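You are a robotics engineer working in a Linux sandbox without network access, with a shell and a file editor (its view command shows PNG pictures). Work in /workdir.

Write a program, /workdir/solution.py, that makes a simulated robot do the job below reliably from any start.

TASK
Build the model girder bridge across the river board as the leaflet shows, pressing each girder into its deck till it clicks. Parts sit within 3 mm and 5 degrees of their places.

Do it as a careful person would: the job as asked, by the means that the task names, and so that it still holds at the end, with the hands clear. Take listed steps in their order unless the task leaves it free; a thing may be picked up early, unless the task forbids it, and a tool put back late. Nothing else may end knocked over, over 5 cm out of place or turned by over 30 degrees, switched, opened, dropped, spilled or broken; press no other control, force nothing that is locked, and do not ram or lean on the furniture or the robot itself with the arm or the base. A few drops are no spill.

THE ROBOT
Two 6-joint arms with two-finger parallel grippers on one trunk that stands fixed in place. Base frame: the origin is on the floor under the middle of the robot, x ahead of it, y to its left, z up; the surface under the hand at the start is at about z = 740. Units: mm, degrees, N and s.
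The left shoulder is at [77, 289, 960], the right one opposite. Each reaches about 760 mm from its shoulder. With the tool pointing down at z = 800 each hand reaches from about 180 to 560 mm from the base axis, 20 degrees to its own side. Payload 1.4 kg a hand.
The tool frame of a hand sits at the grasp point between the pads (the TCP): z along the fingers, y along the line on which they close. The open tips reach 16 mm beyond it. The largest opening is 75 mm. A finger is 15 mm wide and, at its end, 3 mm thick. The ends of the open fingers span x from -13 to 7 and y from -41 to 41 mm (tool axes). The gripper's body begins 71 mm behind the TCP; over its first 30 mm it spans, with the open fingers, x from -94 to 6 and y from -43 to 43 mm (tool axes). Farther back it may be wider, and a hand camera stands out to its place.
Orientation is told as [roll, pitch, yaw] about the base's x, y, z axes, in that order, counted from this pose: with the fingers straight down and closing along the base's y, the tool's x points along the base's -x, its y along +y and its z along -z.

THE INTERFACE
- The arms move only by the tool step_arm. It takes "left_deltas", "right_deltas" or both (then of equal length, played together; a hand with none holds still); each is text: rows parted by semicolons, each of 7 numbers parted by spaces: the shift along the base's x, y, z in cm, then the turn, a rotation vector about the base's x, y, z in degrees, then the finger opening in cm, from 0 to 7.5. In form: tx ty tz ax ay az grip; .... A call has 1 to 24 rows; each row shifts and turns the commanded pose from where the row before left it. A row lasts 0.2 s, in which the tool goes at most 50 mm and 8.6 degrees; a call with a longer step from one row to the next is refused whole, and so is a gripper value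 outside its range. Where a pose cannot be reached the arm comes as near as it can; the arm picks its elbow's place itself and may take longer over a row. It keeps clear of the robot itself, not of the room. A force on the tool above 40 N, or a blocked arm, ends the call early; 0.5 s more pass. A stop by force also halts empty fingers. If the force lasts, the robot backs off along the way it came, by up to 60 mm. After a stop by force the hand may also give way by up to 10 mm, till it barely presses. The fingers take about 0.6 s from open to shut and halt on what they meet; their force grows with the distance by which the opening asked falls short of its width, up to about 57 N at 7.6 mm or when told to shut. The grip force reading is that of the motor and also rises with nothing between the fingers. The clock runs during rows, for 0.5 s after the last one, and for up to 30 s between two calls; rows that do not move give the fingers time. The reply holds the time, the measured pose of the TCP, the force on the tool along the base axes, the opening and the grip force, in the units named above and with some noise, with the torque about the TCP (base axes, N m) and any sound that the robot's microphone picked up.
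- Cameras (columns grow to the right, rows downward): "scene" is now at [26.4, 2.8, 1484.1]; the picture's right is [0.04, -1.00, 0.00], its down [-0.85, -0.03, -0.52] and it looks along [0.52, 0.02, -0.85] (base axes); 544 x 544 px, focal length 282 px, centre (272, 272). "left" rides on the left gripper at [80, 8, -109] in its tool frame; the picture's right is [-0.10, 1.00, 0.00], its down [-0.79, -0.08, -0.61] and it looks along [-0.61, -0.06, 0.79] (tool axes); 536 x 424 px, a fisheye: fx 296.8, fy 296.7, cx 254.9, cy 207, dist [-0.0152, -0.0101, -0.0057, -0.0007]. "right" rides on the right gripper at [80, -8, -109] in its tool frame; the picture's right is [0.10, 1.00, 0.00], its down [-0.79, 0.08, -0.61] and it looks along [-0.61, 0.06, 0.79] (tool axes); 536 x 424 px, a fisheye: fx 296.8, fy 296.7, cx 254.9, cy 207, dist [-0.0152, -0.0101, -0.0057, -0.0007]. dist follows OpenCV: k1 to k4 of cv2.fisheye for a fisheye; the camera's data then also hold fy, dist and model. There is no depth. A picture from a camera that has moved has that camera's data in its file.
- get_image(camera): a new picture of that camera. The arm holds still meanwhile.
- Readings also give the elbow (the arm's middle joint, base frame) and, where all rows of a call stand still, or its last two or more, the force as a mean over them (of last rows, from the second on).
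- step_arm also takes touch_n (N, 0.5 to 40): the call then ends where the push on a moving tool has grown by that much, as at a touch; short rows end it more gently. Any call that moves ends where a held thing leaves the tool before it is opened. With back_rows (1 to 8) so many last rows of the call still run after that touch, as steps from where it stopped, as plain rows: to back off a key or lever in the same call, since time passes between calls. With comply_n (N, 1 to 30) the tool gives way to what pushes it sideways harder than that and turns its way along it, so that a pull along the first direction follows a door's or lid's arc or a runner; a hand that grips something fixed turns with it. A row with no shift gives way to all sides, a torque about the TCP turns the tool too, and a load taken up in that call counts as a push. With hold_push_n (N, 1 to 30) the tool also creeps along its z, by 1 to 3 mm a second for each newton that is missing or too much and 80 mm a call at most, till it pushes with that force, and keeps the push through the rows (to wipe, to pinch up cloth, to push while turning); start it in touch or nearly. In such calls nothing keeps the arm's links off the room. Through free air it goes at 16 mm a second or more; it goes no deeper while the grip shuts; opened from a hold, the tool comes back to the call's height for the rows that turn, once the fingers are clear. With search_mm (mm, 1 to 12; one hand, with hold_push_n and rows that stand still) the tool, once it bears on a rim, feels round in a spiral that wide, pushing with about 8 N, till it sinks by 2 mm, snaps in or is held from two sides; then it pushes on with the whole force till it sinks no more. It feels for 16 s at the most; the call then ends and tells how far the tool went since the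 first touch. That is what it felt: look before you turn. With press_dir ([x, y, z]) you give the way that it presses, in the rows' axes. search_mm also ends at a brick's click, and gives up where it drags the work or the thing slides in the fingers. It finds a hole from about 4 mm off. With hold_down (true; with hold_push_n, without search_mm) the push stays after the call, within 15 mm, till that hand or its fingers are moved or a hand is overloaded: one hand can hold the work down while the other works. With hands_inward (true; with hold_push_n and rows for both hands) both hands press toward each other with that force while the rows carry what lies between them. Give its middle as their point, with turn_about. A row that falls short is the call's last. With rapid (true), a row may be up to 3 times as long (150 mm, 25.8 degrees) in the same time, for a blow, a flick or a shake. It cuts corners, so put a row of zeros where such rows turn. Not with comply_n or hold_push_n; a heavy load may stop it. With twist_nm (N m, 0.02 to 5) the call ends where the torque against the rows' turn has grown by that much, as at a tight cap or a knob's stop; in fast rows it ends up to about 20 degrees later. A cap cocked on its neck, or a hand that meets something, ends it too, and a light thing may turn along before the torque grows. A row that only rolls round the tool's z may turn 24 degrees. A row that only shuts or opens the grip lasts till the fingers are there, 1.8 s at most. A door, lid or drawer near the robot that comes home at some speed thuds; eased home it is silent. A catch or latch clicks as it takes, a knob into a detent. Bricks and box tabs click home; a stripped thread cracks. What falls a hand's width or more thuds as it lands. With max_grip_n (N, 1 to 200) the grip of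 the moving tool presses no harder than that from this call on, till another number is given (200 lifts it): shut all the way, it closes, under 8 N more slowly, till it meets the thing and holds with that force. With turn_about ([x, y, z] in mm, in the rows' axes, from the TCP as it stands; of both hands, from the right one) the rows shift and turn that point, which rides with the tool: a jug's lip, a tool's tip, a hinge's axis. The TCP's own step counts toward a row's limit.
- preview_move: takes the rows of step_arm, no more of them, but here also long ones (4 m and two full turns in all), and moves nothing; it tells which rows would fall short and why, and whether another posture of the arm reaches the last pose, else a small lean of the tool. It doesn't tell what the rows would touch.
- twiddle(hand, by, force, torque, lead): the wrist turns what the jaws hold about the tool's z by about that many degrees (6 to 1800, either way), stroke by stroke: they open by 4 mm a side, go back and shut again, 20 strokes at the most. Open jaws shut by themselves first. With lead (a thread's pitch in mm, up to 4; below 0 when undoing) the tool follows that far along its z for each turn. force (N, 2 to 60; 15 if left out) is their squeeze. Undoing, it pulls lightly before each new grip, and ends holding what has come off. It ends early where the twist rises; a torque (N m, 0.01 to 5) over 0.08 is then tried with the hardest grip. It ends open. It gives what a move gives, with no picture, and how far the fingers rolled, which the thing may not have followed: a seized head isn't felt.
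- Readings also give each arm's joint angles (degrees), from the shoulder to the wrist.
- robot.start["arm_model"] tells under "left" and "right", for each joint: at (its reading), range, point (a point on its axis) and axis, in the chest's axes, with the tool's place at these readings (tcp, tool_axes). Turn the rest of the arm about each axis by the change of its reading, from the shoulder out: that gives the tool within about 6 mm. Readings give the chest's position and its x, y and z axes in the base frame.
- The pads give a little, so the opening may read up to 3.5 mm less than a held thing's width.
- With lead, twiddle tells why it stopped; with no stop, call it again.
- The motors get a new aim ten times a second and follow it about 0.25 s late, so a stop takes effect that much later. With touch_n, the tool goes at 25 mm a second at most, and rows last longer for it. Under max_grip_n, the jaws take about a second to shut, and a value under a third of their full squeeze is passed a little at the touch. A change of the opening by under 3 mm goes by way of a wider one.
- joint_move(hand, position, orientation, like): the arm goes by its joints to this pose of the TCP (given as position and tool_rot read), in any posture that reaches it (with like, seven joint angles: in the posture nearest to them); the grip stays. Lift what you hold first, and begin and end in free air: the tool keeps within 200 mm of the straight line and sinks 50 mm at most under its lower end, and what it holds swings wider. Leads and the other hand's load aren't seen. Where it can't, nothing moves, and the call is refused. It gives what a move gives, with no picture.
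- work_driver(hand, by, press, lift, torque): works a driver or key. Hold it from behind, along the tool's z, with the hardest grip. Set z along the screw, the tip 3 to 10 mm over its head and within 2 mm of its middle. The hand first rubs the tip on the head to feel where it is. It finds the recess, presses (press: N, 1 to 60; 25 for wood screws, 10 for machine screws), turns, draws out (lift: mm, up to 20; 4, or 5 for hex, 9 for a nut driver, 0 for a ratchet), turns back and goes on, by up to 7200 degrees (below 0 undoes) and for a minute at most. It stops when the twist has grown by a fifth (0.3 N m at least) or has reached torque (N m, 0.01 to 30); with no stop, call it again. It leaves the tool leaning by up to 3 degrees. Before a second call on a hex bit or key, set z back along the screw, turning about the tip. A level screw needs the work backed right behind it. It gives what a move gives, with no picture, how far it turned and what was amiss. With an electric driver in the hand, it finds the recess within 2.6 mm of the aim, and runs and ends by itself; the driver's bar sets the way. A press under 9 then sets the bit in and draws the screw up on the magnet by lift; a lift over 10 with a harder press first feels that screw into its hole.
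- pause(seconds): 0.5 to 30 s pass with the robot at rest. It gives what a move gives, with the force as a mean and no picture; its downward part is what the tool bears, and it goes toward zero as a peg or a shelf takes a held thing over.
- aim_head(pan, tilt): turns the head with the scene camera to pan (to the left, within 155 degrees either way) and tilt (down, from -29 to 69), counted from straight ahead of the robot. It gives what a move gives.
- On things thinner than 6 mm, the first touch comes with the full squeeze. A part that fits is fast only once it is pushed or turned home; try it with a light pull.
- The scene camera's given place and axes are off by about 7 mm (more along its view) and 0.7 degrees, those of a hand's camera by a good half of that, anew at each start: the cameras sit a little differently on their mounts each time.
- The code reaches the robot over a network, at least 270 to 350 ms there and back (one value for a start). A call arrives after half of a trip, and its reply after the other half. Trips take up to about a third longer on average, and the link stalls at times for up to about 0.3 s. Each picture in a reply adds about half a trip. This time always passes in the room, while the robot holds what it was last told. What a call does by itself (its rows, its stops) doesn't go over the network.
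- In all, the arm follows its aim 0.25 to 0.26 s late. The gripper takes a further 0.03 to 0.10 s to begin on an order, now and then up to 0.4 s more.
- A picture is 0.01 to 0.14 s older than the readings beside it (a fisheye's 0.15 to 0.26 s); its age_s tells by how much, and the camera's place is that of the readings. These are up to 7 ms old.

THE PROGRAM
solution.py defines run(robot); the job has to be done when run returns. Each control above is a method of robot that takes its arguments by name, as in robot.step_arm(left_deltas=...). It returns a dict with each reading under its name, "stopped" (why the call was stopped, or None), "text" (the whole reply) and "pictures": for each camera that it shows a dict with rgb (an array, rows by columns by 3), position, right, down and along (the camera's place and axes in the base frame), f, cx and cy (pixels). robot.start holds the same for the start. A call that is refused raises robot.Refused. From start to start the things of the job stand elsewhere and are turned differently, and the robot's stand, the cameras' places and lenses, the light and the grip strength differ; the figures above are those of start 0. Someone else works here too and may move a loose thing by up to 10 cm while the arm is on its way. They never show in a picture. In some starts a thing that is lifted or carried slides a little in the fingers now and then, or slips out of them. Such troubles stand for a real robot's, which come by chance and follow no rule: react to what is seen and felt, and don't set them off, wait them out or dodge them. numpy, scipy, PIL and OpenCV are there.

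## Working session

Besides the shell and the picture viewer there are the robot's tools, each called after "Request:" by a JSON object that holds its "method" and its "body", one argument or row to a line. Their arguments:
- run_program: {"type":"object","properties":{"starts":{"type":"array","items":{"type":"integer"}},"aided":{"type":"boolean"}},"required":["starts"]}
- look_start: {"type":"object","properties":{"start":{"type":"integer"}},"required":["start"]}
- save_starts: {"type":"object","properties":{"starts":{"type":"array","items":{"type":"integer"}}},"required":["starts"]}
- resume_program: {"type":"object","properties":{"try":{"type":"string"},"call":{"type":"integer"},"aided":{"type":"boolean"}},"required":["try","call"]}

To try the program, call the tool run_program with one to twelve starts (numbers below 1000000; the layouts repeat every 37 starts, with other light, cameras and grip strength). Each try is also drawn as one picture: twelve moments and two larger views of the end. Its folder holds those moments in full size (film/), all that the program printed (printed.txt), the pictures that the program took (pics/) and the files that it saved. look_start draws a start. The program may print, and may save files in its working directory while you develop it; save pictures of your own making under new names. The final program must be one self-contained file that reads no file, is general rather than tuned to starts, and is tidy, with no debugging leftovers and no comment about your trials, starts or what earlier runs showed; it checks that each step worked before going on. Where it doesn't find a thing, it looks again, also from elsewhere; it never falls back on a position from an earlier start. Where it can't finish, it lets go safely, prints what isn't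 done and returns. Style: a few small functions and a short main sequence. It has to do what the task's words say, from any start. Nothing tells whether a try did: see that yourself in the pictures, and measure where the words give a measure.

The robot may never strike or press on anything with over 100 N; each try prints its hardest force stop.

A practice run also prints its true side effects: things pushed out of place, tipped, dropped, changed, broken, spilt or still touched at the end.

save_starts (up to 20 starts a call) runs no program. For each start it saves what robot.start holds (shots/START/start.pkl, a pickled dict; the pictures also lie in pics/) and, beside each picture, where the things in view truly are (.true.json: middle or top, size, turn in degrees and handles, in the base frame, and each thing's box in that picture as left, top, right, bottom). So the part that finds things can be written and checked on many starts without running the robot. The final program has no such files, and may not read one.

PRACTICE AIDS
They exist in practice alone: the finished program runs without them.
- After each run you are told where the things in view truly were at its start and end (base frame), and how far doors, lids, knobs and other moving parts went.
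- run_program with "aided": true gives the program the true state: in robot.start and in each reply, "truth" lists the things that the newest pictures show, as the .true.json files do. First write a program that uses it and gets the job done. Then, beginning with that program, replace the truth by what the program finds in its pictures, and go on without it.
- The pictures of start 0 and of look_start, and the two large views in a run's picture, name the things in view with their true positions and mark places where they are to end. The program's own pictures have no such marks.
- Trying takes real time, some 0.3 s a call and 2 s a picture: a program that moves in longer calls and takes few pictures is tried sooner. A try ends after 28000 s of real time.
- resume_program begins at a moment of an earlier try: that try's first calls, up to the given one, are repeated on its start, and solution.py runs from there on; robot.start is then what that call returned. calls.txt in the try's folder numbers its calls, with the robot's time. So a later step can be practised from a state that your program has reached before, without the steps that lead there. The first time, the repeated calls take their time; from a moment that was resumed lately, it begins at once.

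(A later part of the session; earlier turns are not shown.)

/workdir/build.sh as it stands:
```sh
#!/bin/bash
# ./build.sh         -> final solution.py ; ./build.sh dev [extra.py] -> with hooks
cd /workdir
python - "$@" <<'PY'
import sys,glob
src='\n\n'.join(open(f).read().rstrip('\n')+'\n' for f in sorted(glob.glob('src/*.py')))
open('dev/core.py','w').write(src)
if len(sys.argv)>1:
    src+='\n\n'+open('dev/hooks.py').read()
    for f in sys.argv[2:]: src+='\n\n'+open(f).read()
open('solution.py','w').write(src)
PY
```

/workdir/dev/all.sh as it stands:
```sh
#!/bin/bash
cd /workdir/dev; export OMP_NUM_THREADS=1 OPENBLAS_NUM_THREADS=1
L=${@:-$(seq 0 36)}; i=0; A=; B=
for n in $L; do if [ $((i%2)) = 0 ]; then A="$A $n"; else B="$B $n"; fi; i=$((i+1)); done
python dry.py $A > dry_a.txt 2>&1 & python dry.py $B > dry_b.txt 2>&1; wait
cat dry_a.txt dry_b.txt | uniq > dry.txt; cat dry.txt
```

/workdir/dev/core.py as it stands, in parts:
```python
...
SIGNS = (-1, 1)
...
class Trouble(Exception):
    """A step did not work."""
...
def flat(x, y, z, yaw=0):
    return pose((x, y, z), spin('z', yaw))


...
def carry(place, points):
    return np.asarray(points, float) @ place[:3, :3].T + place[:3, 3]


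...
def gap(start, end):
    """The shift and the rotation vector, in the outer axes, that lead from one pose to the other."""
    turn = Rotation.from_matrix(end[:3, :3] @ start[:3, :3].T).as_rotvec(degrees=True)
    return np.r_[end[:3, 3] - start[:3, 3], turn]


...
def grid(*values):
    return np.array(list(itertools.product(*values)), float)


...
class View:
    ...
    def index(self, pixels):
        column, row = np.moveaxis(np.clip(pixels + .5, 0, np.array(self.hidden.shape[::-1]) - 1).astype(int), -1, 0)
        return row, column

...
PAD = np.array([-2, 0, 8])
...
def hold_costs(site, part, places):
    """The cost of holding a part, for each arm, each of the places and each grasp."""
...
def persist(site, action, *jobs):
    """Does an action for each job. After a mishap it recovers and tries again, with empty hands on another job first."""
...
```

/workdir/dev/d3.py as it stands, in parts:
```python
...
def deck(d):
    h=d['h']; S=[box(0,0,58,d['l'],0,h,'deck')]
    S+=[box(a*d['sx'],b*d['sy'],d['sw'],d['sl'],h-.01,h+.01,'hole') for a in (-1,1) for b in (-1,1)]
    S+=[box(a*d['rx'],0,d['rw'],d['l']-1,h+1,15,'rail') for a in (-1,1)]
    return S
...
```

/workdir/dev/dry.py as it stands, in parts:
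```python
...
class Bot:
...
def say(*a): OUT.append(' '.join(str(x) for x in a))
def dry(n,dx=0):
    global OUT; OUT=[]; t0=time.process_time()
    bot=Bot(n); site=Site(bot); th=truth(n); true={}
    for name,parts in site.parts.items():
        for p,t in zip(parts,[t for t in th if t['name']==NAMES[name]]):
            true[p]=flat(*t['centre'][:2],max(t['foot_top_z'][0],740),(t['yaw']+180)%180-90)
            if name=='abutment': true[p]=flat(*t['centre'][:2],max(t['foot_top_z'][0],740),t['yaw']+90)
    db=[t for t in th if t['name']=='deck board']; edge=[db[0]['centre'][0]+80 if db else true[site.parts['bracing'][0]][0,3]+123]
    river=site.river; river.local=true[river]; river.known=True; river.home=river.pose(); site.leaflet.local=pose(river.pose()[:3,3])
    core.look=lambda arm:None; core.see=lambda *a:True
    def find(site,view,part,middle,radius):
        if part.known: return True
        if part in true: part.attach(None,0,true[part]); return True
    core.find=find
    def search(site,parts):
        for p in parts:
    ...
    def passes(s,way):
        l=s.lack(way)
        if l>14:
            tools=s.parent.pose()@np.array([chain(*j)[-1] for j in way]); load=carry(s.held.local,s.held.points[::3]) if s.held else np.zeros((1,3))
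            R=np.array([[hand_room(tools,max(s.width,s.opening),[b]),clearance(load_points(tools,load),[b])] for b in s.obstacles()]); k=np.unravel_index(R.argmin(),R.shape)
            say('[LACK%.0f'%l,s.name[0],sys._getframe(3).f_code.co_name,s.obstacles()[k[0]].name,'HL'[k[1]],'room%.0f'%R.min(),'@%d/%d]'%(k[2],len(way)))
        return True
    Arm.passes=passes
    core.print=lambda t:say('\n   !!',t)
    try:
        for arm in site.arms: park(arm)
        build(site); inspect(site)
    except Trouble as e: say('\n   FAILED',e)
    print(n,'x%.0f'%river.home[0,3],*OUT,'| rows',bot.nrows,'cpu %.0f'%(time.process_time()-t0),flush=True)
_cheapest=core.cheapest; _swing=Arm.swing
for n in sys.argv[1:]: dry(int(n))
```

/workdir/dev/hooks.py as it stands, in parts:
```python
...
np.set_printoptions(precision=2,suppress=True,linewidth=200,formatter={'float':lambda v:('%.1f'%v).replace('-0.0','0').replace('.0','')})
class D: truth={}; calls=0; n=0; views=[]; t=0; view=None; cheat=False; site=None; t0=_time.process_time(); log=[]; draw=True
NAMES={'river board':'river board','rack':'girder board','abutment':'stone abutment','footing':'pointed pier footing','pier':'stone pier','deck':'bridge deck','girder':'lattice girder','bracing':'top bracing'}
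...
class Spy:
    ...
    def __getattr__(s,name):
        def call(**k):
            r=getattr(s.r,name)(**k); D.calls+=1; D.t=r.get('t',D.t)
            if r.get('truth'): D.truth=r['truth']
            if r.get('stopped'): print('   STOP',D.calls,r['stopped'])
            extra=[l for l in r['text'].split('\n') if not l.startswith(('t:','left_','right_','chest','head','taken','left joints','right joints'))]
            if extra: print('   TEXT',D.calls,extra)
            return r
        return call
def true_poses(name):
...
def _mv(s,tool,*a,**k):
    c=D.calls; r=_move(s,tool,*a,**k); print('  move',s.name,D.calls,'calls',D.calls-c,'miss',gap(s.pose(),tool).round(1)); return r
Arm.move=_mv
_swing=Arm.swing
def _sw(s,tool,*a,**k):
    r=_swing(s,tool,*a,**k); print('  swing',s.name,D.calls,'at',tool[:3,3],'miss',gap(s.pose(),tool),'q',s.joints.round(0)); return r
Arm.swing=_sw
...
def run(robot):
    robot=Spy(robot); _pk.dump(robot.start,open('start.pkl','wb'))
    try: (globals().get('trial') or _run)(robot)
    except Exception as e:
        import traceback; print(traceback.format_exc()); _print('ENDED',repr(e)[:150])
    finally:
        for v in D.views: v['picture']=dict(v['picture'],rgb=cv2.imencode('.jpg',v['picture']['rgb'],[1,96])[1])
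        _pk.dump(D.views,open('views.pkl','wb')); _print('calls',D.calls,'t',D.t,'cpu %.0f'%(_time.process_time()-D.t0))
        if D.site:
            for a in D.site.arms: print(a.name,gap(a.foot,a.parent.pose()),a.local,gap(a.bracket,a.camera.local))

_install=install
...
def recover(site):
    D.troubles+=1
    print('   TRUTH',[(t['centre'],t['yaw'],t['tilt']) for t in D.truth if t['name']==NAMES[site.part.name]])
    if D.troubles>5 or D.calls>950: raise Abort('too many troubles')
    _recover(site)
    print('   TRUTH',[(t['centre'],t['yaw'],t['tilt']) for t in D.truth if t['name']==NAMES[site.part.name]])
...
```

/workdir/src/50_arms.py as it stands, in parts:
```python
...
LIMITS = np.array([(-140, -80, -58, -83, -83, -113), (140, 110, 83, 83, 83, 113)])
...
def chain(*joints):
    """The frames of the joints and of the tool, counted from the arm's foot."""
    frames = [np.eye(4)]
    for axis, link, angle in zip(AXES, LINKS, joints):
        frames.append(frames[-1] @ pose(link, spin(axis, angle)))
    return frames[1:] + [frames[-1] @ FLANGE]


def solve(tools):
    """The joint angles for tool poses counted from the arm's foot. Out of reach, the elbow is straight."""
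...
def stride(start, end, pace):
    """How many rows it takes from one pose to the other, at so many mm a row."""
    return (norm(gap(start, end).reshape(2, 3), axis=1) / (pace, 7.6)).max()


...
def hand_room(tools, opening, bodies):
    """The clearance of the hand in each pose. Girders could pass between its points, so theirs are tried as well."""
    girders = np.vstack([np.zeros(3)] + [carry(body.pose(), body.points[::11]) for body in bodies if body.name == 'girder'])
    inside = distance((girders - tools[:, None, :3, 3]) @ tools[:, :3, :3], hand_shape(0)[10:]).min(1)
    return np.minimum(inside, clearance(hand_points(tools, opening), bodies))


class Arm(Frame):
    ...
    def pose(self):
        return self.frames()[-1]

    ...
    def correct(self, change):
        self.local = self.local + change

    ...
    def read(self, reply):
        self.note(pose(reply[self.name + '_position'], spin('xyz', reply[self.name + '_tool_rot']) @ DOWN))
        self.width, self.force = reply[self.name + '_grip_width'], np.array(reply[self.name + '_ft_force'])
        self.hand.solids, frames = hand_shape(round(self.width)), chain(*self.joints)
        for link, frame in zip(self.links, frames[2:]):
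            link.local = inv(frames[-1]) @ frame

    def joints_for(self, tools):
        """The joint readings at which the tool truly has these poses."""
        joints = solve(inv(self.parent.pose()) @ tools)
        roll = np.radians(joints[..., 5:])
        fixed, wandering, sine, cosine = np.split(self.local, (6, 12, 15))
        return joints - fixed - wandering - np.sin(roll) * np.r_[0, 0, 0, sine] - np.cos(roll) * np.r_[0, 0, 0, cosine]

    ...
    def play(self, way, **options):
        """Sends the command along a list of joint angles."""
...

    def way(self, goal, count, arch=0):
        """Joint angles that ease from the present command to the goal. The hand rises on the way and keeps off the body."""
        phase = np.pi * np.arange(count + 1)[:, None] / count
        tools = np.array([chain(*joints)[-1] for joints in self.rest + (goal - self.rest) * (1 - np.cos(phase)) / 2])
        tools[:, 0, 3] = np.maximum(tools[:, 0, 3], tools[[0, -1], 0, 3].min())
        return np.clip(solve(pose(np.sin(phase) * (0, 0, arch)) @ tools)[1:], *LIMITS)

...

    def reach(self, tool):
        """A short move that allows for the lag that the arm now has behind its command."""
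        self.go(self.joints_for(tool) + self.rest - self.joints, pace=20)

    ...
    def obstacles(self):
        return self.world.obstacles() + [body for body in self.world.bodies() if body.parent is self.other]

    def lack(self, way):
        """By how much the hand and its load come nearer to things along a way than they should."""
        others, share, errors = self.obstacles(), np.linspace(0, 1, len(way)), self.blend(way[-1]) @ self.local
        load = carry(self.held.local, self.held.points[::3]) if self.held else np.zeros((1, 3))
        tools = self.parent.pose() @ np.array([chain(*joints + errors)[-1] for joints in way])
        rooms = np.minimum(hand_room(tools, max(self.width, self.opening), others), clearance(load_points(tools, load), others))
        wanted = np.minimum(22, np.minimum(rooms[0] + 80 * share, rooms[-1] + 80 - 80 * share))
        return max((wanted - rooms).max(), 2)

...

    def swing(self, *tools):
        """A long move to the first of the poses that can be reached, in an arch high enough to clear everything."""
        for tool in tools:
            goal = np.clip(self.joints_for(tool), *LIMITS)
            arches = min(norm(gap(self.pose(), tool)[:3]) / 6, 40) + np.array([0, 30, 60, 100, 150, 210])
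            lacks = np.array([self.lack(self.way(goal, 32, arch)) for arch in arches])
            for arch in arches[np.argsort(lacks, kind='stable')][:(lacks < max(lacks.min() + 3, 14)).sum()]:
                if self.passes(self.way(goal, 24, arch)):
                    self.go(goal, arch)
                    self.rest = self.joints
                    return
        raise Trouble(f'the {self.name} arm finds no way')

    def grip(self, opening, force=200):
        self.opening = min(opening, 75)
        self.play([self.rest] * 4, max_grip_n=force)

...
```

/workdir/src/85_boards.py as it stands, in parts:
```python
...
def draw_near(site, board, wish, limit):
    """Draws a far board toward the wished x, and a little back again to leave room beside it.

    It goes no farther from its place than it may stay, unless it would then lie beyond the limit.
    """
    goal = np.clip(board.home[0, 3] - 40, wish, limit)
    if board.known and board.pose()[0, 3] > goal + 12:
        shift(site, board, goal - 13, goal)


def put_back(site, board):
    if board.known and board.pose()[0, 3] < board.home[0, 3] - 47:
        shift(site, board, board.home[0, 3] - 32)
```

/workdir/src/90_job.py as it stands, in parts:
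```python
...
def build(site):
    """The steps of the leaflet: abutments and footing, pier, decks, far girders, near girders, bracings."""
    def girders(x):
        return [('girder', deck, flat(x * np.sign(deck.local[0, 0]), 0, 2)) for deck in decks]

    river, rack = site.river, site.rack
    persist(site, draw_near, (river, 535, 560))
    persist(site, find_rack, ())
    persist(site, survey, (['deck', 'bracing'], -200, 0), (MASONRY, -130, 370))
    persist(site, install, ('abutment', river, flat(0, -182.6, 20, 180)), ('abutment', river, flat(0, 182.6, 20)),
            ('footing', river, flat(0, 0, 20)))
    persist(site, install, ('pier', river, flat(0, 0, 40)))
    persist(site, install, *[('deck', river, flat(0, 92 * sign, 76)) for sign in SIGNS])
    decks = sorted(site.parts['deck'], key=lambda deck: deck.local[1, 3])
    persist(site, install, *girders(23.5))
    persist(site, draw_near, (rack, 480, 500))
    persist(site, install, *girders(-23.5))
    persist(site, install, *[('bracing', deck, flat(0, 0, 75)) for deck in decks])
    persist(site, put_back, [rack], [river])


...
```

```bash
cd /workdir && tail -qn2 runs/02[23]*/log.txt | cut -c1-170; python - <<'EOF'
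def sub(f,a,b):
    s=open(f).read(); assert s.count(a)==1,(f,a,s.count(a)); open(f,'w').write(s.replace(a,b))
f='src/50_arms.py'
s=open(f).read()
a=s.index("    def way(self, goal, count, arch=0):"); b=s.index("    def reach(self, tool):")
s=s[:a]+'''    def way(self, goal, count, arch=(0, 0, 0)):
        """Joint angles that ease from the present command to the goal, in an arch that keeps off the robot's body."""
        phase = np.pi * np.arange(count + 1)[:, None] / count
        joints = self.rest + (goal - self.rest) * (1 - np.cos(phase)) / 2
        tools = pose(np.sin(phase) * arch) @ np.array([chain(*each)[-1] for each in joints])
        tools[:, 0, 3] = np.maximum(tools[:, 0, 3], min(*tools[[0, -1], 0, 3], 340))
        return np.clip(solve(tools[1:]), *LIMITS)

    def go(self, goal, arch=(0, 0, 0), pace=40):
        goal = np.clip(goal, *LIMITS)
        tools = [chain(*joints)[-1] for joints in self.way(goal, 20, arch)]
        self.play(self.way(goal, int(21 * max(stride(a, b, pace) for a, b in zip(tools, tools[1:]))) + 1, arch))

'''+s[b:]
a=s.index("    def swing(self, *tools):"); b=s.index("    def grip(self, opening")
s=s[:a]+'''    def arches(self, goal, lowest):
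        """The arches toward a goal, the best first: the small ones that clear everything, then those that nearly do."""
        arches = grid((0, -50, -120, 60), (0, 90 * self.side), (0, 30, 60, 100, 150, 210))
        narrow = []
        for arch in arches[np.argsort(norm(arches, axis=1))] + (0, 0, lowest):
            narrow.append((self.lack(self.way(goal, 32, arch)), *arch))
            if narrow[-1][0] < 4:
                yield narrow.pop()[1:]
        yield from (arch for lack, *arch in sorted(narrow) if lack < 25)

    def swing(self, *tools):
        """A long move to the first of the poses to which there is a clear way."""
        for tool in tools:
            goal = np.clip(self.joints_for(tool), *LIMITS)
            for arch in itertools.islice(self.arches(goal, min(norm(gap(self.pose(), tool)[:3]) / 6, 40)), 6):
                if self.passes(self.way(goal, 24, arch)):
                    self.go(goal, arch)
                    self.rest = self.joints
                    return
        raise Trouble(f'the {self.name} arm finds no way')

'''+s[b:]
s=s.replace("return max((wanted - rooms).max(), 2)","return (wanted - rooms).max()")
open(f,'w').write(s)
f='src/90_job.py'
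sub(f,"""    persist(site, install, *[('deck', river, flat(0, 92 * sign, 76)) for sign in SIGNS])
    decks = sorted(site.parts['deck'], key=lambda deck: deck.local[1, 3])
""","""    persist(site, install, *[('deck', river, flat(0, 92 * sign, 76)) for sign in SIGNS])
    decks = sorted(site.parts['deck'], key=lambda deck: abs(deck.pose()[1, 3]))
""")
sub('src/85_boards.py',"board.home[0, 3] - 40,","board.home[0, 3] - 43,")
sub('src/85_boards.py',"board.home[0, 3] - 47:","board.home[0, 3] - 48:")
s=open('dev/dry.py').read()
s=s.replace("    db=[t for t in th","""    rng=np.random.default_rng(n+1000*int(os.environ.get('SEED',0)))
    if os.environ.get('SEED'):
        for arm in site.arms: arm.local=arm.local+np.r_[rng.normal(size=6)*(1.5,1.5,1.5,2,2,2),np.zeros(12)]; arm.parent.correct(rng.normal(size=6)*(4,4,4,.8,.8,.8))
    db=[t for t in th""",1)
s=s.replace("tools=s.parent.pose()@np.array([chain(*j)[-1] for j in way])","tools=s.parent.pose()@np.array([chain(*j+s.local[:6])[-1] for j in way])")
s=s.replace("if l>14:","if l>10:")
open('dev/dry.py','w').write(s)
EOF
./build.sh dev; SEED=1 dev/all.sh 4 9 11 13 15 17 19 25 2 5 21 27 1 26 | sed 's/drag[-+0-9]* //g'
```

```text
right [10.2 -3.2 -1.1 0.4 0.4 -0.3] [-0.9 -0.2 0 1.8 1.5 1.8 0 0 0 0 0 0 -0.1 0 0 0.2 0.1 0.1] [-2.8 3.7 7.3 -0.1 0.2 -0.2]
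left [-3.3 -0.6 -3.6 -0.1 0.5 0] [-0.1 -1 -0.2 -1.6 0.7 0.1 -0.1 -0.2 -0.3 0.5 0.6 -0.2 0 0.2 -0.2 0.2 -0.1 0.3] [-4.4 -2.3 0.2 -0.2 -0.1 0.1]
right [16.6 2.7 -3.3 -0.1 -0.8 0.1] [0.2 0.4 0.3 2.1 1.8 -0.1 0 0 0 0 0 0 0 0.3 0 0.3 0 -0.1] [1.3 -7.4 -2.5 0.2 -0.4 -0.3]
left [2.5 4.4 -2.1 0.1 -1 0.2] [0.4 0.4 0.4 0.5 1.5 -0.7 0 0 0 0 0 0 0 0.5 0 0.5 -0.2 0.1] [2.5 -1.3 -5.6 0 0 -0.1]
right [8.4 10 -8.8 -0.1 -1.3 0.2] [0.6 0.6 -0.3 4.1 -3.7 -0.4 -0.1 0.1 0.1 0.3 0 -0.1 0.1 0.2 -0.1 0.3 -0.1 0.2] [5.8 0 -6.7 -0.7 -0.3 0]
left [-5.8 5.1 -3.7 -0.3 -1.7 -0.1] [-0.3 0.9 0.2 -1.2 1.2 1.4 -0.1 -0.1 -0.1 0.1 0.1 -0.1 0 0.6 0 0.5 -0.1 0] [0.4 0.7 -2.6 0.6 -0.3 0.1]
right [-2.3 -8 -4.6 0 -1.2 -0.3] [-0.9 0.1 0.2 0.1 2.1 -0.4 0.1 0.1 -0.1 0.2 0 0.1 0.1 0.4 0 0.4 0.3 0] [4.2 0.4 -7.4 0.1 -0.4 -0.2]
left [12.7 -6.8 -5.1 0.6 -1.1 -0.2] [-0.4 0.1 0.1 2.8 0.2 2.2 0 0 0 0 0 0 -0.1 0.5 -0.1 0.4 0.1 0.1] [-0.3 -2.9 5.2 0.2 -0.3 0.2]
right [13 -0.1 -2 0.4 0.2 -0.1] [-0.2 -0.4 0.3 2.2 1.6 2.1 0 0 0 0 0 0 -0.1 0.3 0 0.2 0.1 0.1] [-2.4 3.9 7.5 0 0 -0.1]
left [-7.2 5.7 0 0.2 -0.6 0.1] [0.2 -0.1 0.4 -2.3 0 0.1 0.1 0.1 0 0 0 0 -0.1 0.8 0 0.6 0.1 -0.2] [-3.9 -2.5 0.3 -0.3 -0.4 0]
right [13 8.6 -5.5 -0.1 -1.2 0.1] [0.3 0.4 0.4 3.5 -3.9 -0.3 0 0 0 0 0 0 0.1 0.3 -0.1 0.3 0.1 0.1] [5.7 0.4 -6.1 -0.5 -0.5 0]
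left [3.6 2.9 -2.9 -0.1 -1.4 -0.2] [-0.7 0.4 0.8 -1.7 1.1 1.3 0 0 0 0 0 0 0 0.4 0 0.4 -0.1 0.1] [0.5 0.7 -2.6 0.5 -0.3 0.2]
right [9.9 -3.5 -3.2 -0.1 -1 0] [0 0.2 0.4 -0.3 2.3 -0.4 0 0 0 0 0.1 0 0 0.4 0 0.4 0 0.1] [4.4 -0.1 -8.3 0 -0.4 -0.3]
left [12.5 -1.5 -6.7 0.6 -0.9 0.1] [0.4 -0.1 -0.3 3.2 0.3 2.3 0 0 0 0 0 0 -0.1 0.5 -0.2 0.4 0.1 0] [-0.4 -3 4.8 0.2 -0.2 0.1]
right [5.3 -0.7 -3 0 -0.7 -0.2] [-0.5 0 1.1 2.3 -1.5 1 0 0 0 0 0 0 0.3 0 0 0.7 0.3 -0.1] [-7.3 2.7 3.4 -0.4 -0.5 0]
left [-1.7 -6.1 -1.4 0.1 -1 -0.3] [-0.9 0.5 -0.1 0.2 2.3 1.8 0 0 0 0 0 0 0 0.5 -0.1 0.4 -0.2 0.1] [-1.1 -0.3 -6.6 -0.3 -0.3 0.3]
4 x452 abu L10 abu R0 abu L5 foo L9 pie L1 dec R1 dec L1 gir R2 gir R0 gir R1 gir R1 bra L13 bra R12 | rows 1942 cpu 27
11 x594 riv L7 abu L11 abu R0 abu L17 abu L0 foo L7 pie L14 dec R4 dec L8 gir R3 gir R55 gir L40 gir R15 rac R2 gir R3 gir R28 gir L4 bra R6 bra L14 | rows 2364 cpu 25
15 x483 abu L10 abu R0 abu L16 abu L0 foo L3 pie L0 dec L1 dec L1 gir R3 gir L8 gir R1 gir R16 gir L3 bra L5 bra L2 | rows 1948 cpu 28
19 x589 riv R4 abu L13 abu R2 abu L0 foo L16 pie L8 dec R2 dec L7 gir R5 gir R10 rac R2 gir R2 gir R3 bra R7 bra R8 | rows 2017 cpu 26
2 x472 abu L0 abu L13 abu L1 foo L15 foo L3 pie L0 dec L1 dec L1 gir L1 gir L7 gir R1 gir R17 gir L2 bra L4 bra L3 | rows 1996 cpu 33
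21 x638 riv L9 abu L12 abu R1 abu L20 abu L0 foo L4 pie L2 dec R7 dec L4 gir R10 gir R38 gir L17 rac R2 gir R8 
   !! Trying again: the girder cannot be reached. 
   FAILED the girder cannot be reached | rows 1784 cpu 52
1 x635 riv L9 abu L16 abu R3 abu L0 foo L6 pie L5 dec L15 dec L6 gir R17 gir L4 gir R19 gir L4 rac R2 gir R6 gir R84 gir L30 gir R14 gir L0 bra L44 bra L8 rac R1 riv L6 | rows 2592 cpu 33
9 x647 riv R8 abu L16 abu R0 abu L0 foo L16 pie R3 dec R3 dec L6 gir R31 gir L18 gir R4 gir R12 rac R2 gir R7 
   !! Trying again: the girder cannot be reached. 
   FAILED the girder cannot be reached | rows 1869 cpu 39
13 x501 abu L10 abu R0 abu L0 foo L3 pie L1 dec R1 dec L2 gir R5 gir R1 gir R1 gir R1 bra L4 bra R2 | rows 1932 cpu 26
17 x591 riv R6 abu L13 abu R1 abu L16 abu L0 foo L7 pie L4 dec R2 dec L4 gir R17 gir L3 gir R5 rac R1 gir R6 gir R2 bra L6 bra R7 | rows 2229 cpu 26
25 x581 riv L4 abu L7 abu L0 foo L2 pie L1 dec L5 dec L5 gir R6 gir R52 gir L39 gir R14 rac R1 gir R2 gir R63 gir L36 gir R20 gir L6 bra L7 bra L8 | rows 2299 cpu 26
5 x594 riv R6 abu L11 abu R1 abu L0 foo L10 pie L7 dec R4 dec L3 gir L23 gir R4 rac R2 gir R18 gir L2 gir R6 bra L20 bra R13 | rows 2073 cpu 31
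27 x570 riv R4 abu L12 abu R1 abu L1 foo L12 pie L6 dec R2 dec L4 gir R6 gir R4 rac R1 gir R1 gir R2 bra R9 bra R9 | rows 2046 cpu 34
26 x584 riv L3 abu L2 abu L14 abu L2 foo L2 pie L1 dec L3 dec L3 gir R11 gir R37 gir L24 rac R1 gir R4 gir R24 gir L8 bra L4 bra L7 | rows 2031 cpu 33
```

```bash
cd /workdir/dev && python - <<'EOF'
s=open('dry.py').read()
s=s.replace("    core.print=lambda t:","""    if os.environ.get('WHY'):
        def install(site,name,base,seat):
            if name in('girder','bracing'):
                ps=[p for p in site.parts[name] if p.known and not p.seated]; k=ps[0].kind
                seats=np.array([base.pose()@seat@flat(0,0,0,t) for t in k.turns]); c=hold_costs(site,ps[0],seats)+np.where(k.firm,0,np.inf)+k.costs
                say('\\n  >>',name,seats[0][:3,3],'picks',[hold_costs(site,p,p.pose()[None]).min((1,2)).round() for p in ps],'seat',c.min((1,2)).round())
                for a in (0,1):
                    t,g=np.unravel_index(c[a].argmin(),c[a].shape); T=seats[t]@k.grasps[g]
                    if c[a].min()<99: say('\\n       ',a,carry(seats[t]@k.grasps[g],PAD)-seats[0][:3,3],'z',T[:3,2],'x',T[:3,0],'q',site.arms[a].joints_for(T).round(),'room %.0f'%hand_room(T[None],k.openings[g],site.obstacles(ps[0]))[0])
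            _install(site,name,base,seat)
        core.install=install
    core.print=lambda t:""")
s=s.replace("_cheapest=core.cheapest;","_install=core.install; _cheapest=core.cheapest;")
open('dry.py','w').write(s)
EOF
WHY=1 SEED=1 ./all.sh 21 25 1 11 | sed 's/drag[-+0-9]* //g; s/array//g'
```

```text
21 x638 riv L9 abu L12 abu R1 abu L20 abu L0 foo L4 pie L2 dec R7 dec L4 
  >> girder [581.9 -58.4 818. ] picks [([0., 7.]), ([ 1., inf]), ([inf, inf]), ([inf, inf])] seat [2. 9.] 
        0 [ 0. -0. 67.] z [ 0.   0.9 -0.3] x [-0.  -0.3 -0.9] q [  8.  57. -33.  39.  69. -58.] room 15 
        1 [ -0.5 -26.   67.5] z [ 1. -0.  0.] x [ 0.  1. -0.] q [-49.  73. -20. -52.  51.  93.] room 15 gir R10 
  >> girder [585.1 125.6 818. ] picks [([ 1., inf]), ([inf, inf]), ([inf, inf])] seat [ 9. 11.] 
        0 [ -0.5 -26.   67.5] z [ 1. -0. -0.] x [-0. -1.  0.] q [ 50.  75. -31. -42. -51. -87.] room 22 
        1 [ 0.5 26.  67.5] z [ 0.5 -0.9 -0. ] x [-0.9 -0.5 -0. ] q [  5.  62.   4. -65. -62. -88.] room 8 gir R38 gir L17 rac R2 
  >> girder [534.9 -57.6 818. ] picks [([ 1., inf]), ([inf, inf])] seat [0. 1.] 
        0 [ 0.  0. 67.] z [ 0.   0.8 -0.6] x [-0.  -0.6 -0.8] q [ 14.  47. -27.  52.  49. -63.] room 18 
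        1 [ 0.  0. 67.] z [-0.  -0.9 -0.5] x [ 0.   0.5 -0.9] q [-23.  56. -32.  33. -49.  51.] room 14 gir R8 
  >> girder [538.1 126.4 818. ] picks [([inf, inf])] seat [9. 2.] 
        0 [ 0.5 26.  67.5] z [ 1.   0.2 -0. ] x [ 0.2 -1.   0. ] q [ 55.  72. -24. -46. -46. -88.] room 30 
        1 [ -0.8 -47.   67. ] z [-0.  -0.9 -0.5] x [ 0.   0.5 -0.9] q [ -9.  51. -25.  51. -56.  75.] room 15 
   !! Trying again: the girder cannot be reached. 
  >> girder [538.1 126.4 818. ] picks [([inf, inf])] seat [9. 2.] 
        0 [ 0.5 26.  67.5] z [ 1.   0.2 -0. ] x [ 0.2 -1.   0. ] q [ 55.  72. -24. -46. -46. -88.] room 30 
        1 [ -0.8 -47.   67. ] z [-0.  -0.9 -0.5] x [ 0.   0.5 -0.9] q [ -9.  51. -25.  51. -56.  75.] room 15 
   !! Trying again: the girder cannot be reached. 
  >> girder [538.1 126.4 818. ] picks [([inf, inf])] seat [9. 2.] 
        0 [ 0.5 26.  67.5] z [ 1.   0.2 -0. ] x [ 0.2 -1.   0. ] q [ 55.  72. -24. -46. -46. -88.] room 30 
        1 [ -0.8 -47.   67. ] z [-0.  -0.9 -0.5] x [ 0.   0.5 -0.9] q [ -9.  51. -25.  51. -56.  75.] room 15 
   !! Trying again: the girder cannot be reached. 
  >> girder [538.1 126.4 818. ] picks [([inf, inf])] seat [9. 2.] 
        0 [ 0.5 26.  67.5] z [ 1.   0.2 -0. ] x [ 0.2 -1.   0. ] q [ 55.  72. -24. -46. -46. -88.] room 30 
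        1 [ -0.8 -47.   67. ] z [-0.  -0.9 -0.5] x [ 0.   0.5 -0.9] q [ -9.  51. -25.  51. -56.  75.] room 15 
   !! Trying again: the girder cannot be reached. 
  >> girder [538.1 126.4 818. ] picks [([inf, inf])] seat [9. 2.] 
        0 [ 0.5 26.  67.5] z [ 1.   0.2 -0. ] x [ 0.2 -1.   0. ] q [ 55.  72. -24. -46. -46. -88.] room 30 
        1 [ -0.8 -47.   67. ] z [-0.  -0.9 -0.5] x [ 0.   0.5 -0.9] q [ -9.  51. -25.  51. -56.  75.] room 15 
   !! Trying again: the girder cannot be reached. 
  >> girder [538.1 126.4 818. ] picks [([inf, inf])] seat [9. 2.] 
        0 [ 0.5 26.  67.5] z [ 1.   0.2 -0. ] x [ 0.2 -1.   0. ] q [ 55.  72. -24. -46. -46. -88.] room 30 
        1 [ -0.8 -47.   67. ] z [-0.  -0.9 -0.5] x [ 0.   0.5 -0.9] q [ -9.  51. -25.  51. -56.  75.] room 15 
   !! Trying again: the girder cannot be reached. 
  >> girder [538.1 126.4 818. ] picks [([inf, inf])] seat [9. 2.] 
        0 [ 0.5 26.  67.5] z [ 1.   0.2 -0. ] x [ 0.2 -1.   0. ] q [ 55.  72. -24. -46. -46. -88.] room 30 
        1 [ -0.8 -47.   67. ] z [-0.  -0.9 -0.5] x [ 0.   0.5 -0.9] q [ -9.  51. -25.  51. -56.  75.] room 15 
   !! Trying again: the girder cannot be reached. 
  >> girder [538.1 126.4 818. ] picks [([inf, inf])] seat [9. 2.] 
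        0 [ 0.5 26.  67.5] z [ 1.   0.2 -0. ] x [ 0.2 -1.   0. ] q [ 55.  72. -24. -46. -46. -88.] room 30 
        1 [ -0.8 -47.   67. ] z [-0.  -0.9 -0.5] x [ 0.   0.5 -0.9] q [ -9.  51. -25.  51. -56.  75.] room 15 
   !! Trying again: the girder cannot be reached. 
  >> girder [538.1 126.4 818. ] picks [([inf, inf])] seat [9. 2.] 
        0 [ 0.5 26.  67.5] z [ 1.   0.2 -0. ] x [ 0.2 -1.   0. ] q [ 55.  72. -24. -46. -46. -88.] room 30 
        1 [ -0.8 -47.   67. ] z [-0.  -0.9 -0.5] x [ 0.   0.5 -0.9] q [ -9.  51. -25.  51. -56.  75.] room 15 
   !! Trying again: the girder cannot be reached. 
  >> girder [538.1 126.4 818. ] picks [([inf, inf])] seat [9. 2.] 
        0 [ 0.5 26.  67.5] z [ 1.   0.2 -0. ] x [ 0.2 -1.   0. ] q [ 55.  72. -24. -46. -46. -88.] room 30 
        1 [ -0.8 -47.   67. ] z [-0.  -0.9 -0.5] x [ 0.   0.5 -0.9] q [ -9.  51. -25.  51. -56.  75.] room 15 
   !! Trying again: the girder cannot be reached. 
  >> girder [538.1 126.4 818. ] picks [([inf, inf])] seat [9. 2.] 
        0 [ 0.5 26.  67.5] z [ 1.   0.2 -0. ] x [ 0.2 -1.   0. ] q [ 55.  72. -24. -46. -46. -88.] room 30 
        1 [ -0.8 -47.   67. ] z [-0.  -0.9 -0.5] x [ 0.   0.5 -0.9] q [ -9.  51. -25.  51. -56.  75.] room 15 
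   !! Trying again: the girder cannot be reached. 
  >> girder [538.1 126.4 818. ] picks [([inf, inf])] seat [9. 2.] 
        0 [ 0.5 26.  67.5] z [ 1.   0.2 -0. ] x [ 0.2 -1.   0. ] q [ 55.  72. -24. -46. -46. -88.] room 30 
        1 [ -0.8 -47.   67. ] z [-0.  -0.9 -0.5] x [ 0.   0.5 -0.9] q [ -9.  51. -25.  51. -56.  75.] room 15 
   !! Trying again: the girder cannot be reached. 
  >> girder [538.1 126.4 818. ] picks [([inf, inf])] seat [9. 2.] 
        0 [ 0.5 26.  67.5] z [ 1.   0.2 -0. ] x [ 0.2 -1.   0. ] q [ 55.  72. -24. -46. -46. -88.] room 30 
        1 [ -0.8 -47.   67. ] z [-0.  -0.9 -0.5] x [ 0.   0.5 -0.9] q [ -9.  51. -25.  51. -56.  75.] room 15 
   FAILED the girder cannot be reached | rows 1784 cpu 49
1 x635 riv L9 abu L16 abu R3 abu L0 foo L6 pie L5 dec L15 dec L6 
  >> girder [593. -54. 818.] picks [([0., 4.]), ([ 1., inf]), ([inf, inf]), ([inf, inf])] seat [11.  3.] 
        0 [  2.7 -25.9  67.5] z [0.4 0.9 0. ] x [-0.9  0.4  0. ] q [  2.  65.  -2. -62.  64.  90.] room 8 
        1 [-4.9 46.7 67. ] z [ 0.1 -0.9 -0.5] x [-0.1  0.5 -0.9] q [-19.  59. -41.  33. -54.  48.] room 15 gir R17 gir L4 
  >> girder [573.8 129.  818. ] picks [([ 1., inf]), ([inf, inf]), ([inf, inf])] seat [9. 0.] 
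        0 [-2.7 25.9 67.5] z [ 1.   0.3 -0. ] x [ 0.3 -1.   0. ] q [ 50.  76. -26. -50. -35. -90.] room 20 
        1 [ 0.  0. 67.] z [ 0.1 -0.9 -0.5] x [-0.1  0.5 -0.9] q [ -5.  52. -31.  48. -61.  71.] room 28 gir R19 gir L4 rac R2 
  >> girder [546.2 -59.  818. ] picks [([ 0., inf]), ([ 4., inf])] seat [2. 0.] 
        0 [ 0. -0. 67.] z [-0.1  0.9 -0.5] x [-0.1  0.5  0.9] q [  5.  65. -36.  56.  62.  95.] room 13 
        1 [ 0.  0. 67.] z [ 0.1 -0.9 -0.5] x [-0.1  0.5 -0.9] q [-26.  52. -26.  19. -50.  40.] room 14 gir R6 
  >> girder [527. 124. 818.] picks [([ 4., inf])] seat [9. 0.] 
        0 [-2.7 25.9 67.5] z [1.  0.1 0. ] x [ 0.1 -1.  -0. ] q [ 56.  75. -24. -51. -50. -90.] room 30 
        1 [ 0.  0. 67.] z [ 0.1 -0.8 -0.6] x [-0.1  0.6 -0.8] q [ -9.  40. -15.  44. -50.  69.] room 18 gir R84 gir L30 gir R14 gir L0 
  >> bracing [569.6 -56.5 891. ] picks [([0., 0.]), ([0., 0.])] seat [6. 7.] 
        0 [ 0.  0. 11.] z [ 0.6  0.1 -0.8] x [-0.8 -0.1 -0.6] q [ 26.  42. -19.  28. -12.  18.] room 12 
        1 [ 0.  0. 11.] z [ 0.9  0.1 -0.5] x [-0.5 -0.1 -0.9] q [-45.  51. -27.  14.  39. -30.] room 9 bra L44 
  >> bracing [550.4 126.5 891. ] picks [([0., 0.])] seat [7. 1.] 
        0 [ 0.  0. 11.] z [ 0.9  0.1 -0.5] x [-0.5 -0.1 -0.9] q [ 46.  58. -35.  15. -33.  25.] room 9 
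        1 [ 0.  0. 11.] z [ 0.1 -0.9 -0.5] x [-0.1  0.5 -0.9] q [ -6.  45. -21.  45. -60.  70.] room 10 bra L8 rac R1 riv L6 | rows 2592 cpu 27
25 x581 riv L4 abu L7 abu L0 foo L2 pie L1 dec L5 dec L5 
  >> girder [558.3 -14.8 818. ] picks [([0., 3.]), ([ 0., 12.]), ([ 1., inf]), ([13., inf])] seat [0. 2.] 
        0 [ 0.  0. 67.] z [ 0.   0.9 -0.5] x [-0.  -0.5 -0.9] q [ 19.  55. -31.  38.  55. -55.] room 28 
        1 [ 0.  0. 67.] z [-0.  -0.9 -0.5] x [ 0.   0.5 -0.9] q [-22.  60. -42.  45. -57.  58.] room 15 gir R6 
  >> girder [564.7 169.1 818. ] picks [([0., 4.]), ([ 1., inf]), ([12., inf])] seat [ 9. 13.] 
        0 [ -0.9 -26.   67.5] z [ 1.   0.1 -0. ] x [ 0.1 -1.   0. ] q [ 56.  77. -31. -45. -46. -89.] room 20 
        1 [ -0.9 -26.   67.5] z [ 0.5 -0.9 -0. ] x [-0.9 -0.5 -0. ] q [  0.  59.  12. -70. -66. -89.] room 8 gir R52 gir L39 gir R14 rac R1 
  >> girder [511.3 -13.1 818. ] picks [([0., 8.]), ([ 1., inf])] seat [0. 0.] 
        0 [ 0.  0. 67.] z [ 0.   0.8 -0.6] x [-0.  -0.6 -0.8] q [ 24.  45. -20.  39.  45. -55.] room 18 
        1 [ 0.  0. 67.] z [-0.  -0.8 -0.6] x [ 0.   0.6 -0.8] q [-26.  49. -28.  45. -46.  58.] room 18 gir R2 
  >> girder [517.7 170.8 818. ] picks [([ 1., inf])] seat [9. 4.] 
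        0 [ -0.9 -26.   67.5] z [ 1.   0.1 -0. ] x [ 0.1 -1.   0. ] q [ 60.  71. -18. -51. -50. -89.] room 30 
        1 [ -1.6 -47.   67. ] z [-0.  -0.8 -0.6] x [ 0.   0.6 -0.8] q [-10.  45. -21.  60. -52.  81.] room 18 gir R63 gir L36 gir R20 gir L6 
  >> bracing [534.8 -13.9 891. ] picks [([0., 0.]), ([0., 0.])] seat [1. 6.] 
        0 [ 0.  0. 11.] z [ 0.   0.9 -0.5] x [-0.  -0.5 -0.9] q [ 20.  48. -22.  34.  55. -53.] room 10 
        1 [ 0.  0. 11.] z [ 0.8 -0.  -0.6] x [-0.6  0.  -0.8] q [-42.  40. -13.  21.  27. -25.] room 10 bra L7 
  >> bracing [541.2 169.9 891. ] picks [([0., 0.])] seat [inf  6.] 
        1 [ 0.  0. 11.] z [ 0.6 -0.  -0.8] x [-0.8  0.  -0.6] q [-20.  26.   5.  22.   9. -11.] room 12 bra L8 | rows 2299 cpu 33
11 x594 riv L7 abu L11 abu R0 abu L17 abu L0 foo L7 pie L14 dec R4 dec L8 
  >> girder [572.9 -75.4 818. ] picks [([0., 4.]), ([ 0., inf]), ([ 1., inf]), ([15., inf])] seat [1. 9.] 
        0 [ 0.  0. 67.] z [ 0.   0.9 -0.3] x [-0.  -0.3 -0.9] q [  7.  58. -28.  41.  65. -68.] room 15 
        1 [ -0.5 -26.   67.5] z [ 1.  -0.2  0. ] x [ 0.2  1.  -0. ] q [-47.  68. -15. -51.  42.  88.] room 20 gir R3 
  >> girder [576.1 108.6 818. ] picks [([ 0., inf]), ([ 1., inf]), ([14., inf])] seat [9. 5.] 
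        0 [ -0.5 -26.   67.5] z [ 1. -0. -0.] x [-0. -1.  0.] q [ 50.  73. -17. -53. -55. -91.] room 22 
        1 [ -0.8 -47.   67. ] z [-0.  -0.9 -0.5] x [-0.  -0.5  0.9] q [  -4.   65.  -40.   53.  -59. -105.] room 9 gir R55 gir L40 gir R15 rac R2 
  >> girder [525.9 -74.6 818. ] picks [([ 0., inf]), ([ 2., inf])] seat [0. 1.] 
        0 [ 0.  0. 67.] z [ 0.   0.8 -0.6] x [-0.  -0.6 -0.8] q [ 13.  46. -18.  48.  45. -69.] room 18 
        1 [ 0.  0. 67.] z [-0.  -0.9 -0.5] x [ 0.   0.5 -0.9] q [-24.  53. -31.  30. -50.  42.] room 14 gir R3 
  >> girder [529.1 109.4 818. ] picks [([ 1., inf])] seat [9. 1.] 
        0 [ 0.5 26.  67.5] z [ 1.   0.2 -0. ] x [ 0.2 -1.   0. ] q [ 56.  70. -12. -56. -51. -90.] room 30 
        1 [ 0.  0. 67.] z [-0.  -0.9 -0.5] x [-0.  -0.5  0.9] q [  1.  54. -18.  52. -59. -95.] room 13 gir R28 gir L4 
  >> bracing [549.4 -75.  891. ] picks [([0., 0.]), ([0., 0.])] seat [1. 7.] 
        0 [ 0.  0. 11.] z [ 0.   0.9 -0.5] x [-0.  -0.5 -0.9] q [  9.  51. -25.  48.  55. -70.] room 10 
        1 [ 0.  0. 11.] z [ 0.9 -0.  -0.5] x [-0.5  0.  -0.9] q [-42.  47. -22.  16.  39. -29.] room 9 bra R6 
  >> bracing [552.6 109.  891. ] picks [([0., 0.])] seat [7. 3.] 
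        0 [ 0.  0. 11.] z [ 0.9 -0.  -0.5] x [-0.5  0.  -0.9] q [ 47.  56. -30.  18. -44.  29.] room 9 
        1 [ -0.4 -25.   11. ] z [-0.  -0.9 -0.3] x [ 0.   0.3 -0.9] q [ -4.  51. -26.  47. -68.  68.] room 10 bra L14 | rows 2364 cpu 27
```

```bash
cd /workdir && sed -i 's/(river, 535, 560))/(river, 535, 556))/; s/(rack, 480, 500))/(rack, 475, 483))/' src/90_job.py && python - <<'EOF'
s=open('dev/hooks.py').read()
s=s.replace("""            extra=[l for l in r['text'].split('\\n') if not l.startswith(('t:','left_','right_','chest','head','taken','left joints','right joints'))]
""","""            extra=[l for l in r['text'].split('\\n') if not l.startswith(('t:','left_','right_','chest','head','taken','left joints','right joints','stops so far','every row','stopped in'))]
            if name=='step_arm': D.steps.append((D.calls,k,{a:b for a,b in r.items() if a not in('pictures','text','truth')}))
""")
s=s.replace("class D: truth={};","class D: steps=[]; truth={};")
s=s.replace("_pk.dump(D.views,open('views.pkl','wb'));","_pk.dump(D.views,open('views.pkl','wb')); _pk.dump(D.steps,open('steps.pkl','wb'));")
s=s.replace("""def _sw(s,tool,*a,**k):
    r=_swing(s,tool,*a,**k);""","""def _sw(s,tool,*a,**k):
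    r=_swing(s,tool,*a,**k);""")
s=s.replace("D.calls>950","D.calls>1200")
s=s.replace("'miss',gap(s.pose(),tool).round(1)); return r","'miss',gap(s.pose(),tool).round(1),'F',s.force,'q3 %.0f'%s.joints[2]); return r")
open('dev/hooks.py','w').write(s)
EOF
./build.sh dev; SEED=2 dev/all.sh 1 9 21 24 | sed 's/drag[-+0-9]* //g' | cut -c1-300
```

```text
1 x635 riv L9 abu L15 abu R3 abu L0 foo L6 pie L4 dec L11 dec L6 gir R17 gir L3 gir R23 gir L2 rac R2 gir R12 
   !! Trying again: the girder cannot be reached. 
   FAILED the girder cannot be reached | rows 1823 cpu 41
21 x638 riv L8 abu L12 abu R1 abu L20 abu L0 foo L3 pie L2 dec R7 dec L3 gir R11 gir R35 gir L18 rac R2 gir R4 gir R29 gir L5 bra R13 bra L9 rac R1 riv L6 | rows 2510 cpu 26
9 x647 riv R8 abu L16 abu R0 abu L0 foo L16 pie R4 dec R4 dec L8 gir R29 gir L12 gir R18 rac R3 gir R8 
   !! Trying again: the girder cannot be reached. 
   FAILED the girder cannot be reached | rows 1781 cpu 40
24 x626 riv L8 abu L13 abu R0 abu L20 abu L0 foo L5 pie L3 dec R6 dec L3 gir R3 gir R31 gir L16 rac R2 gir R1 gir R22 gir L4 bra R9 bra L11 rac R1 riv L6 | rows 2562 cpu 27
```

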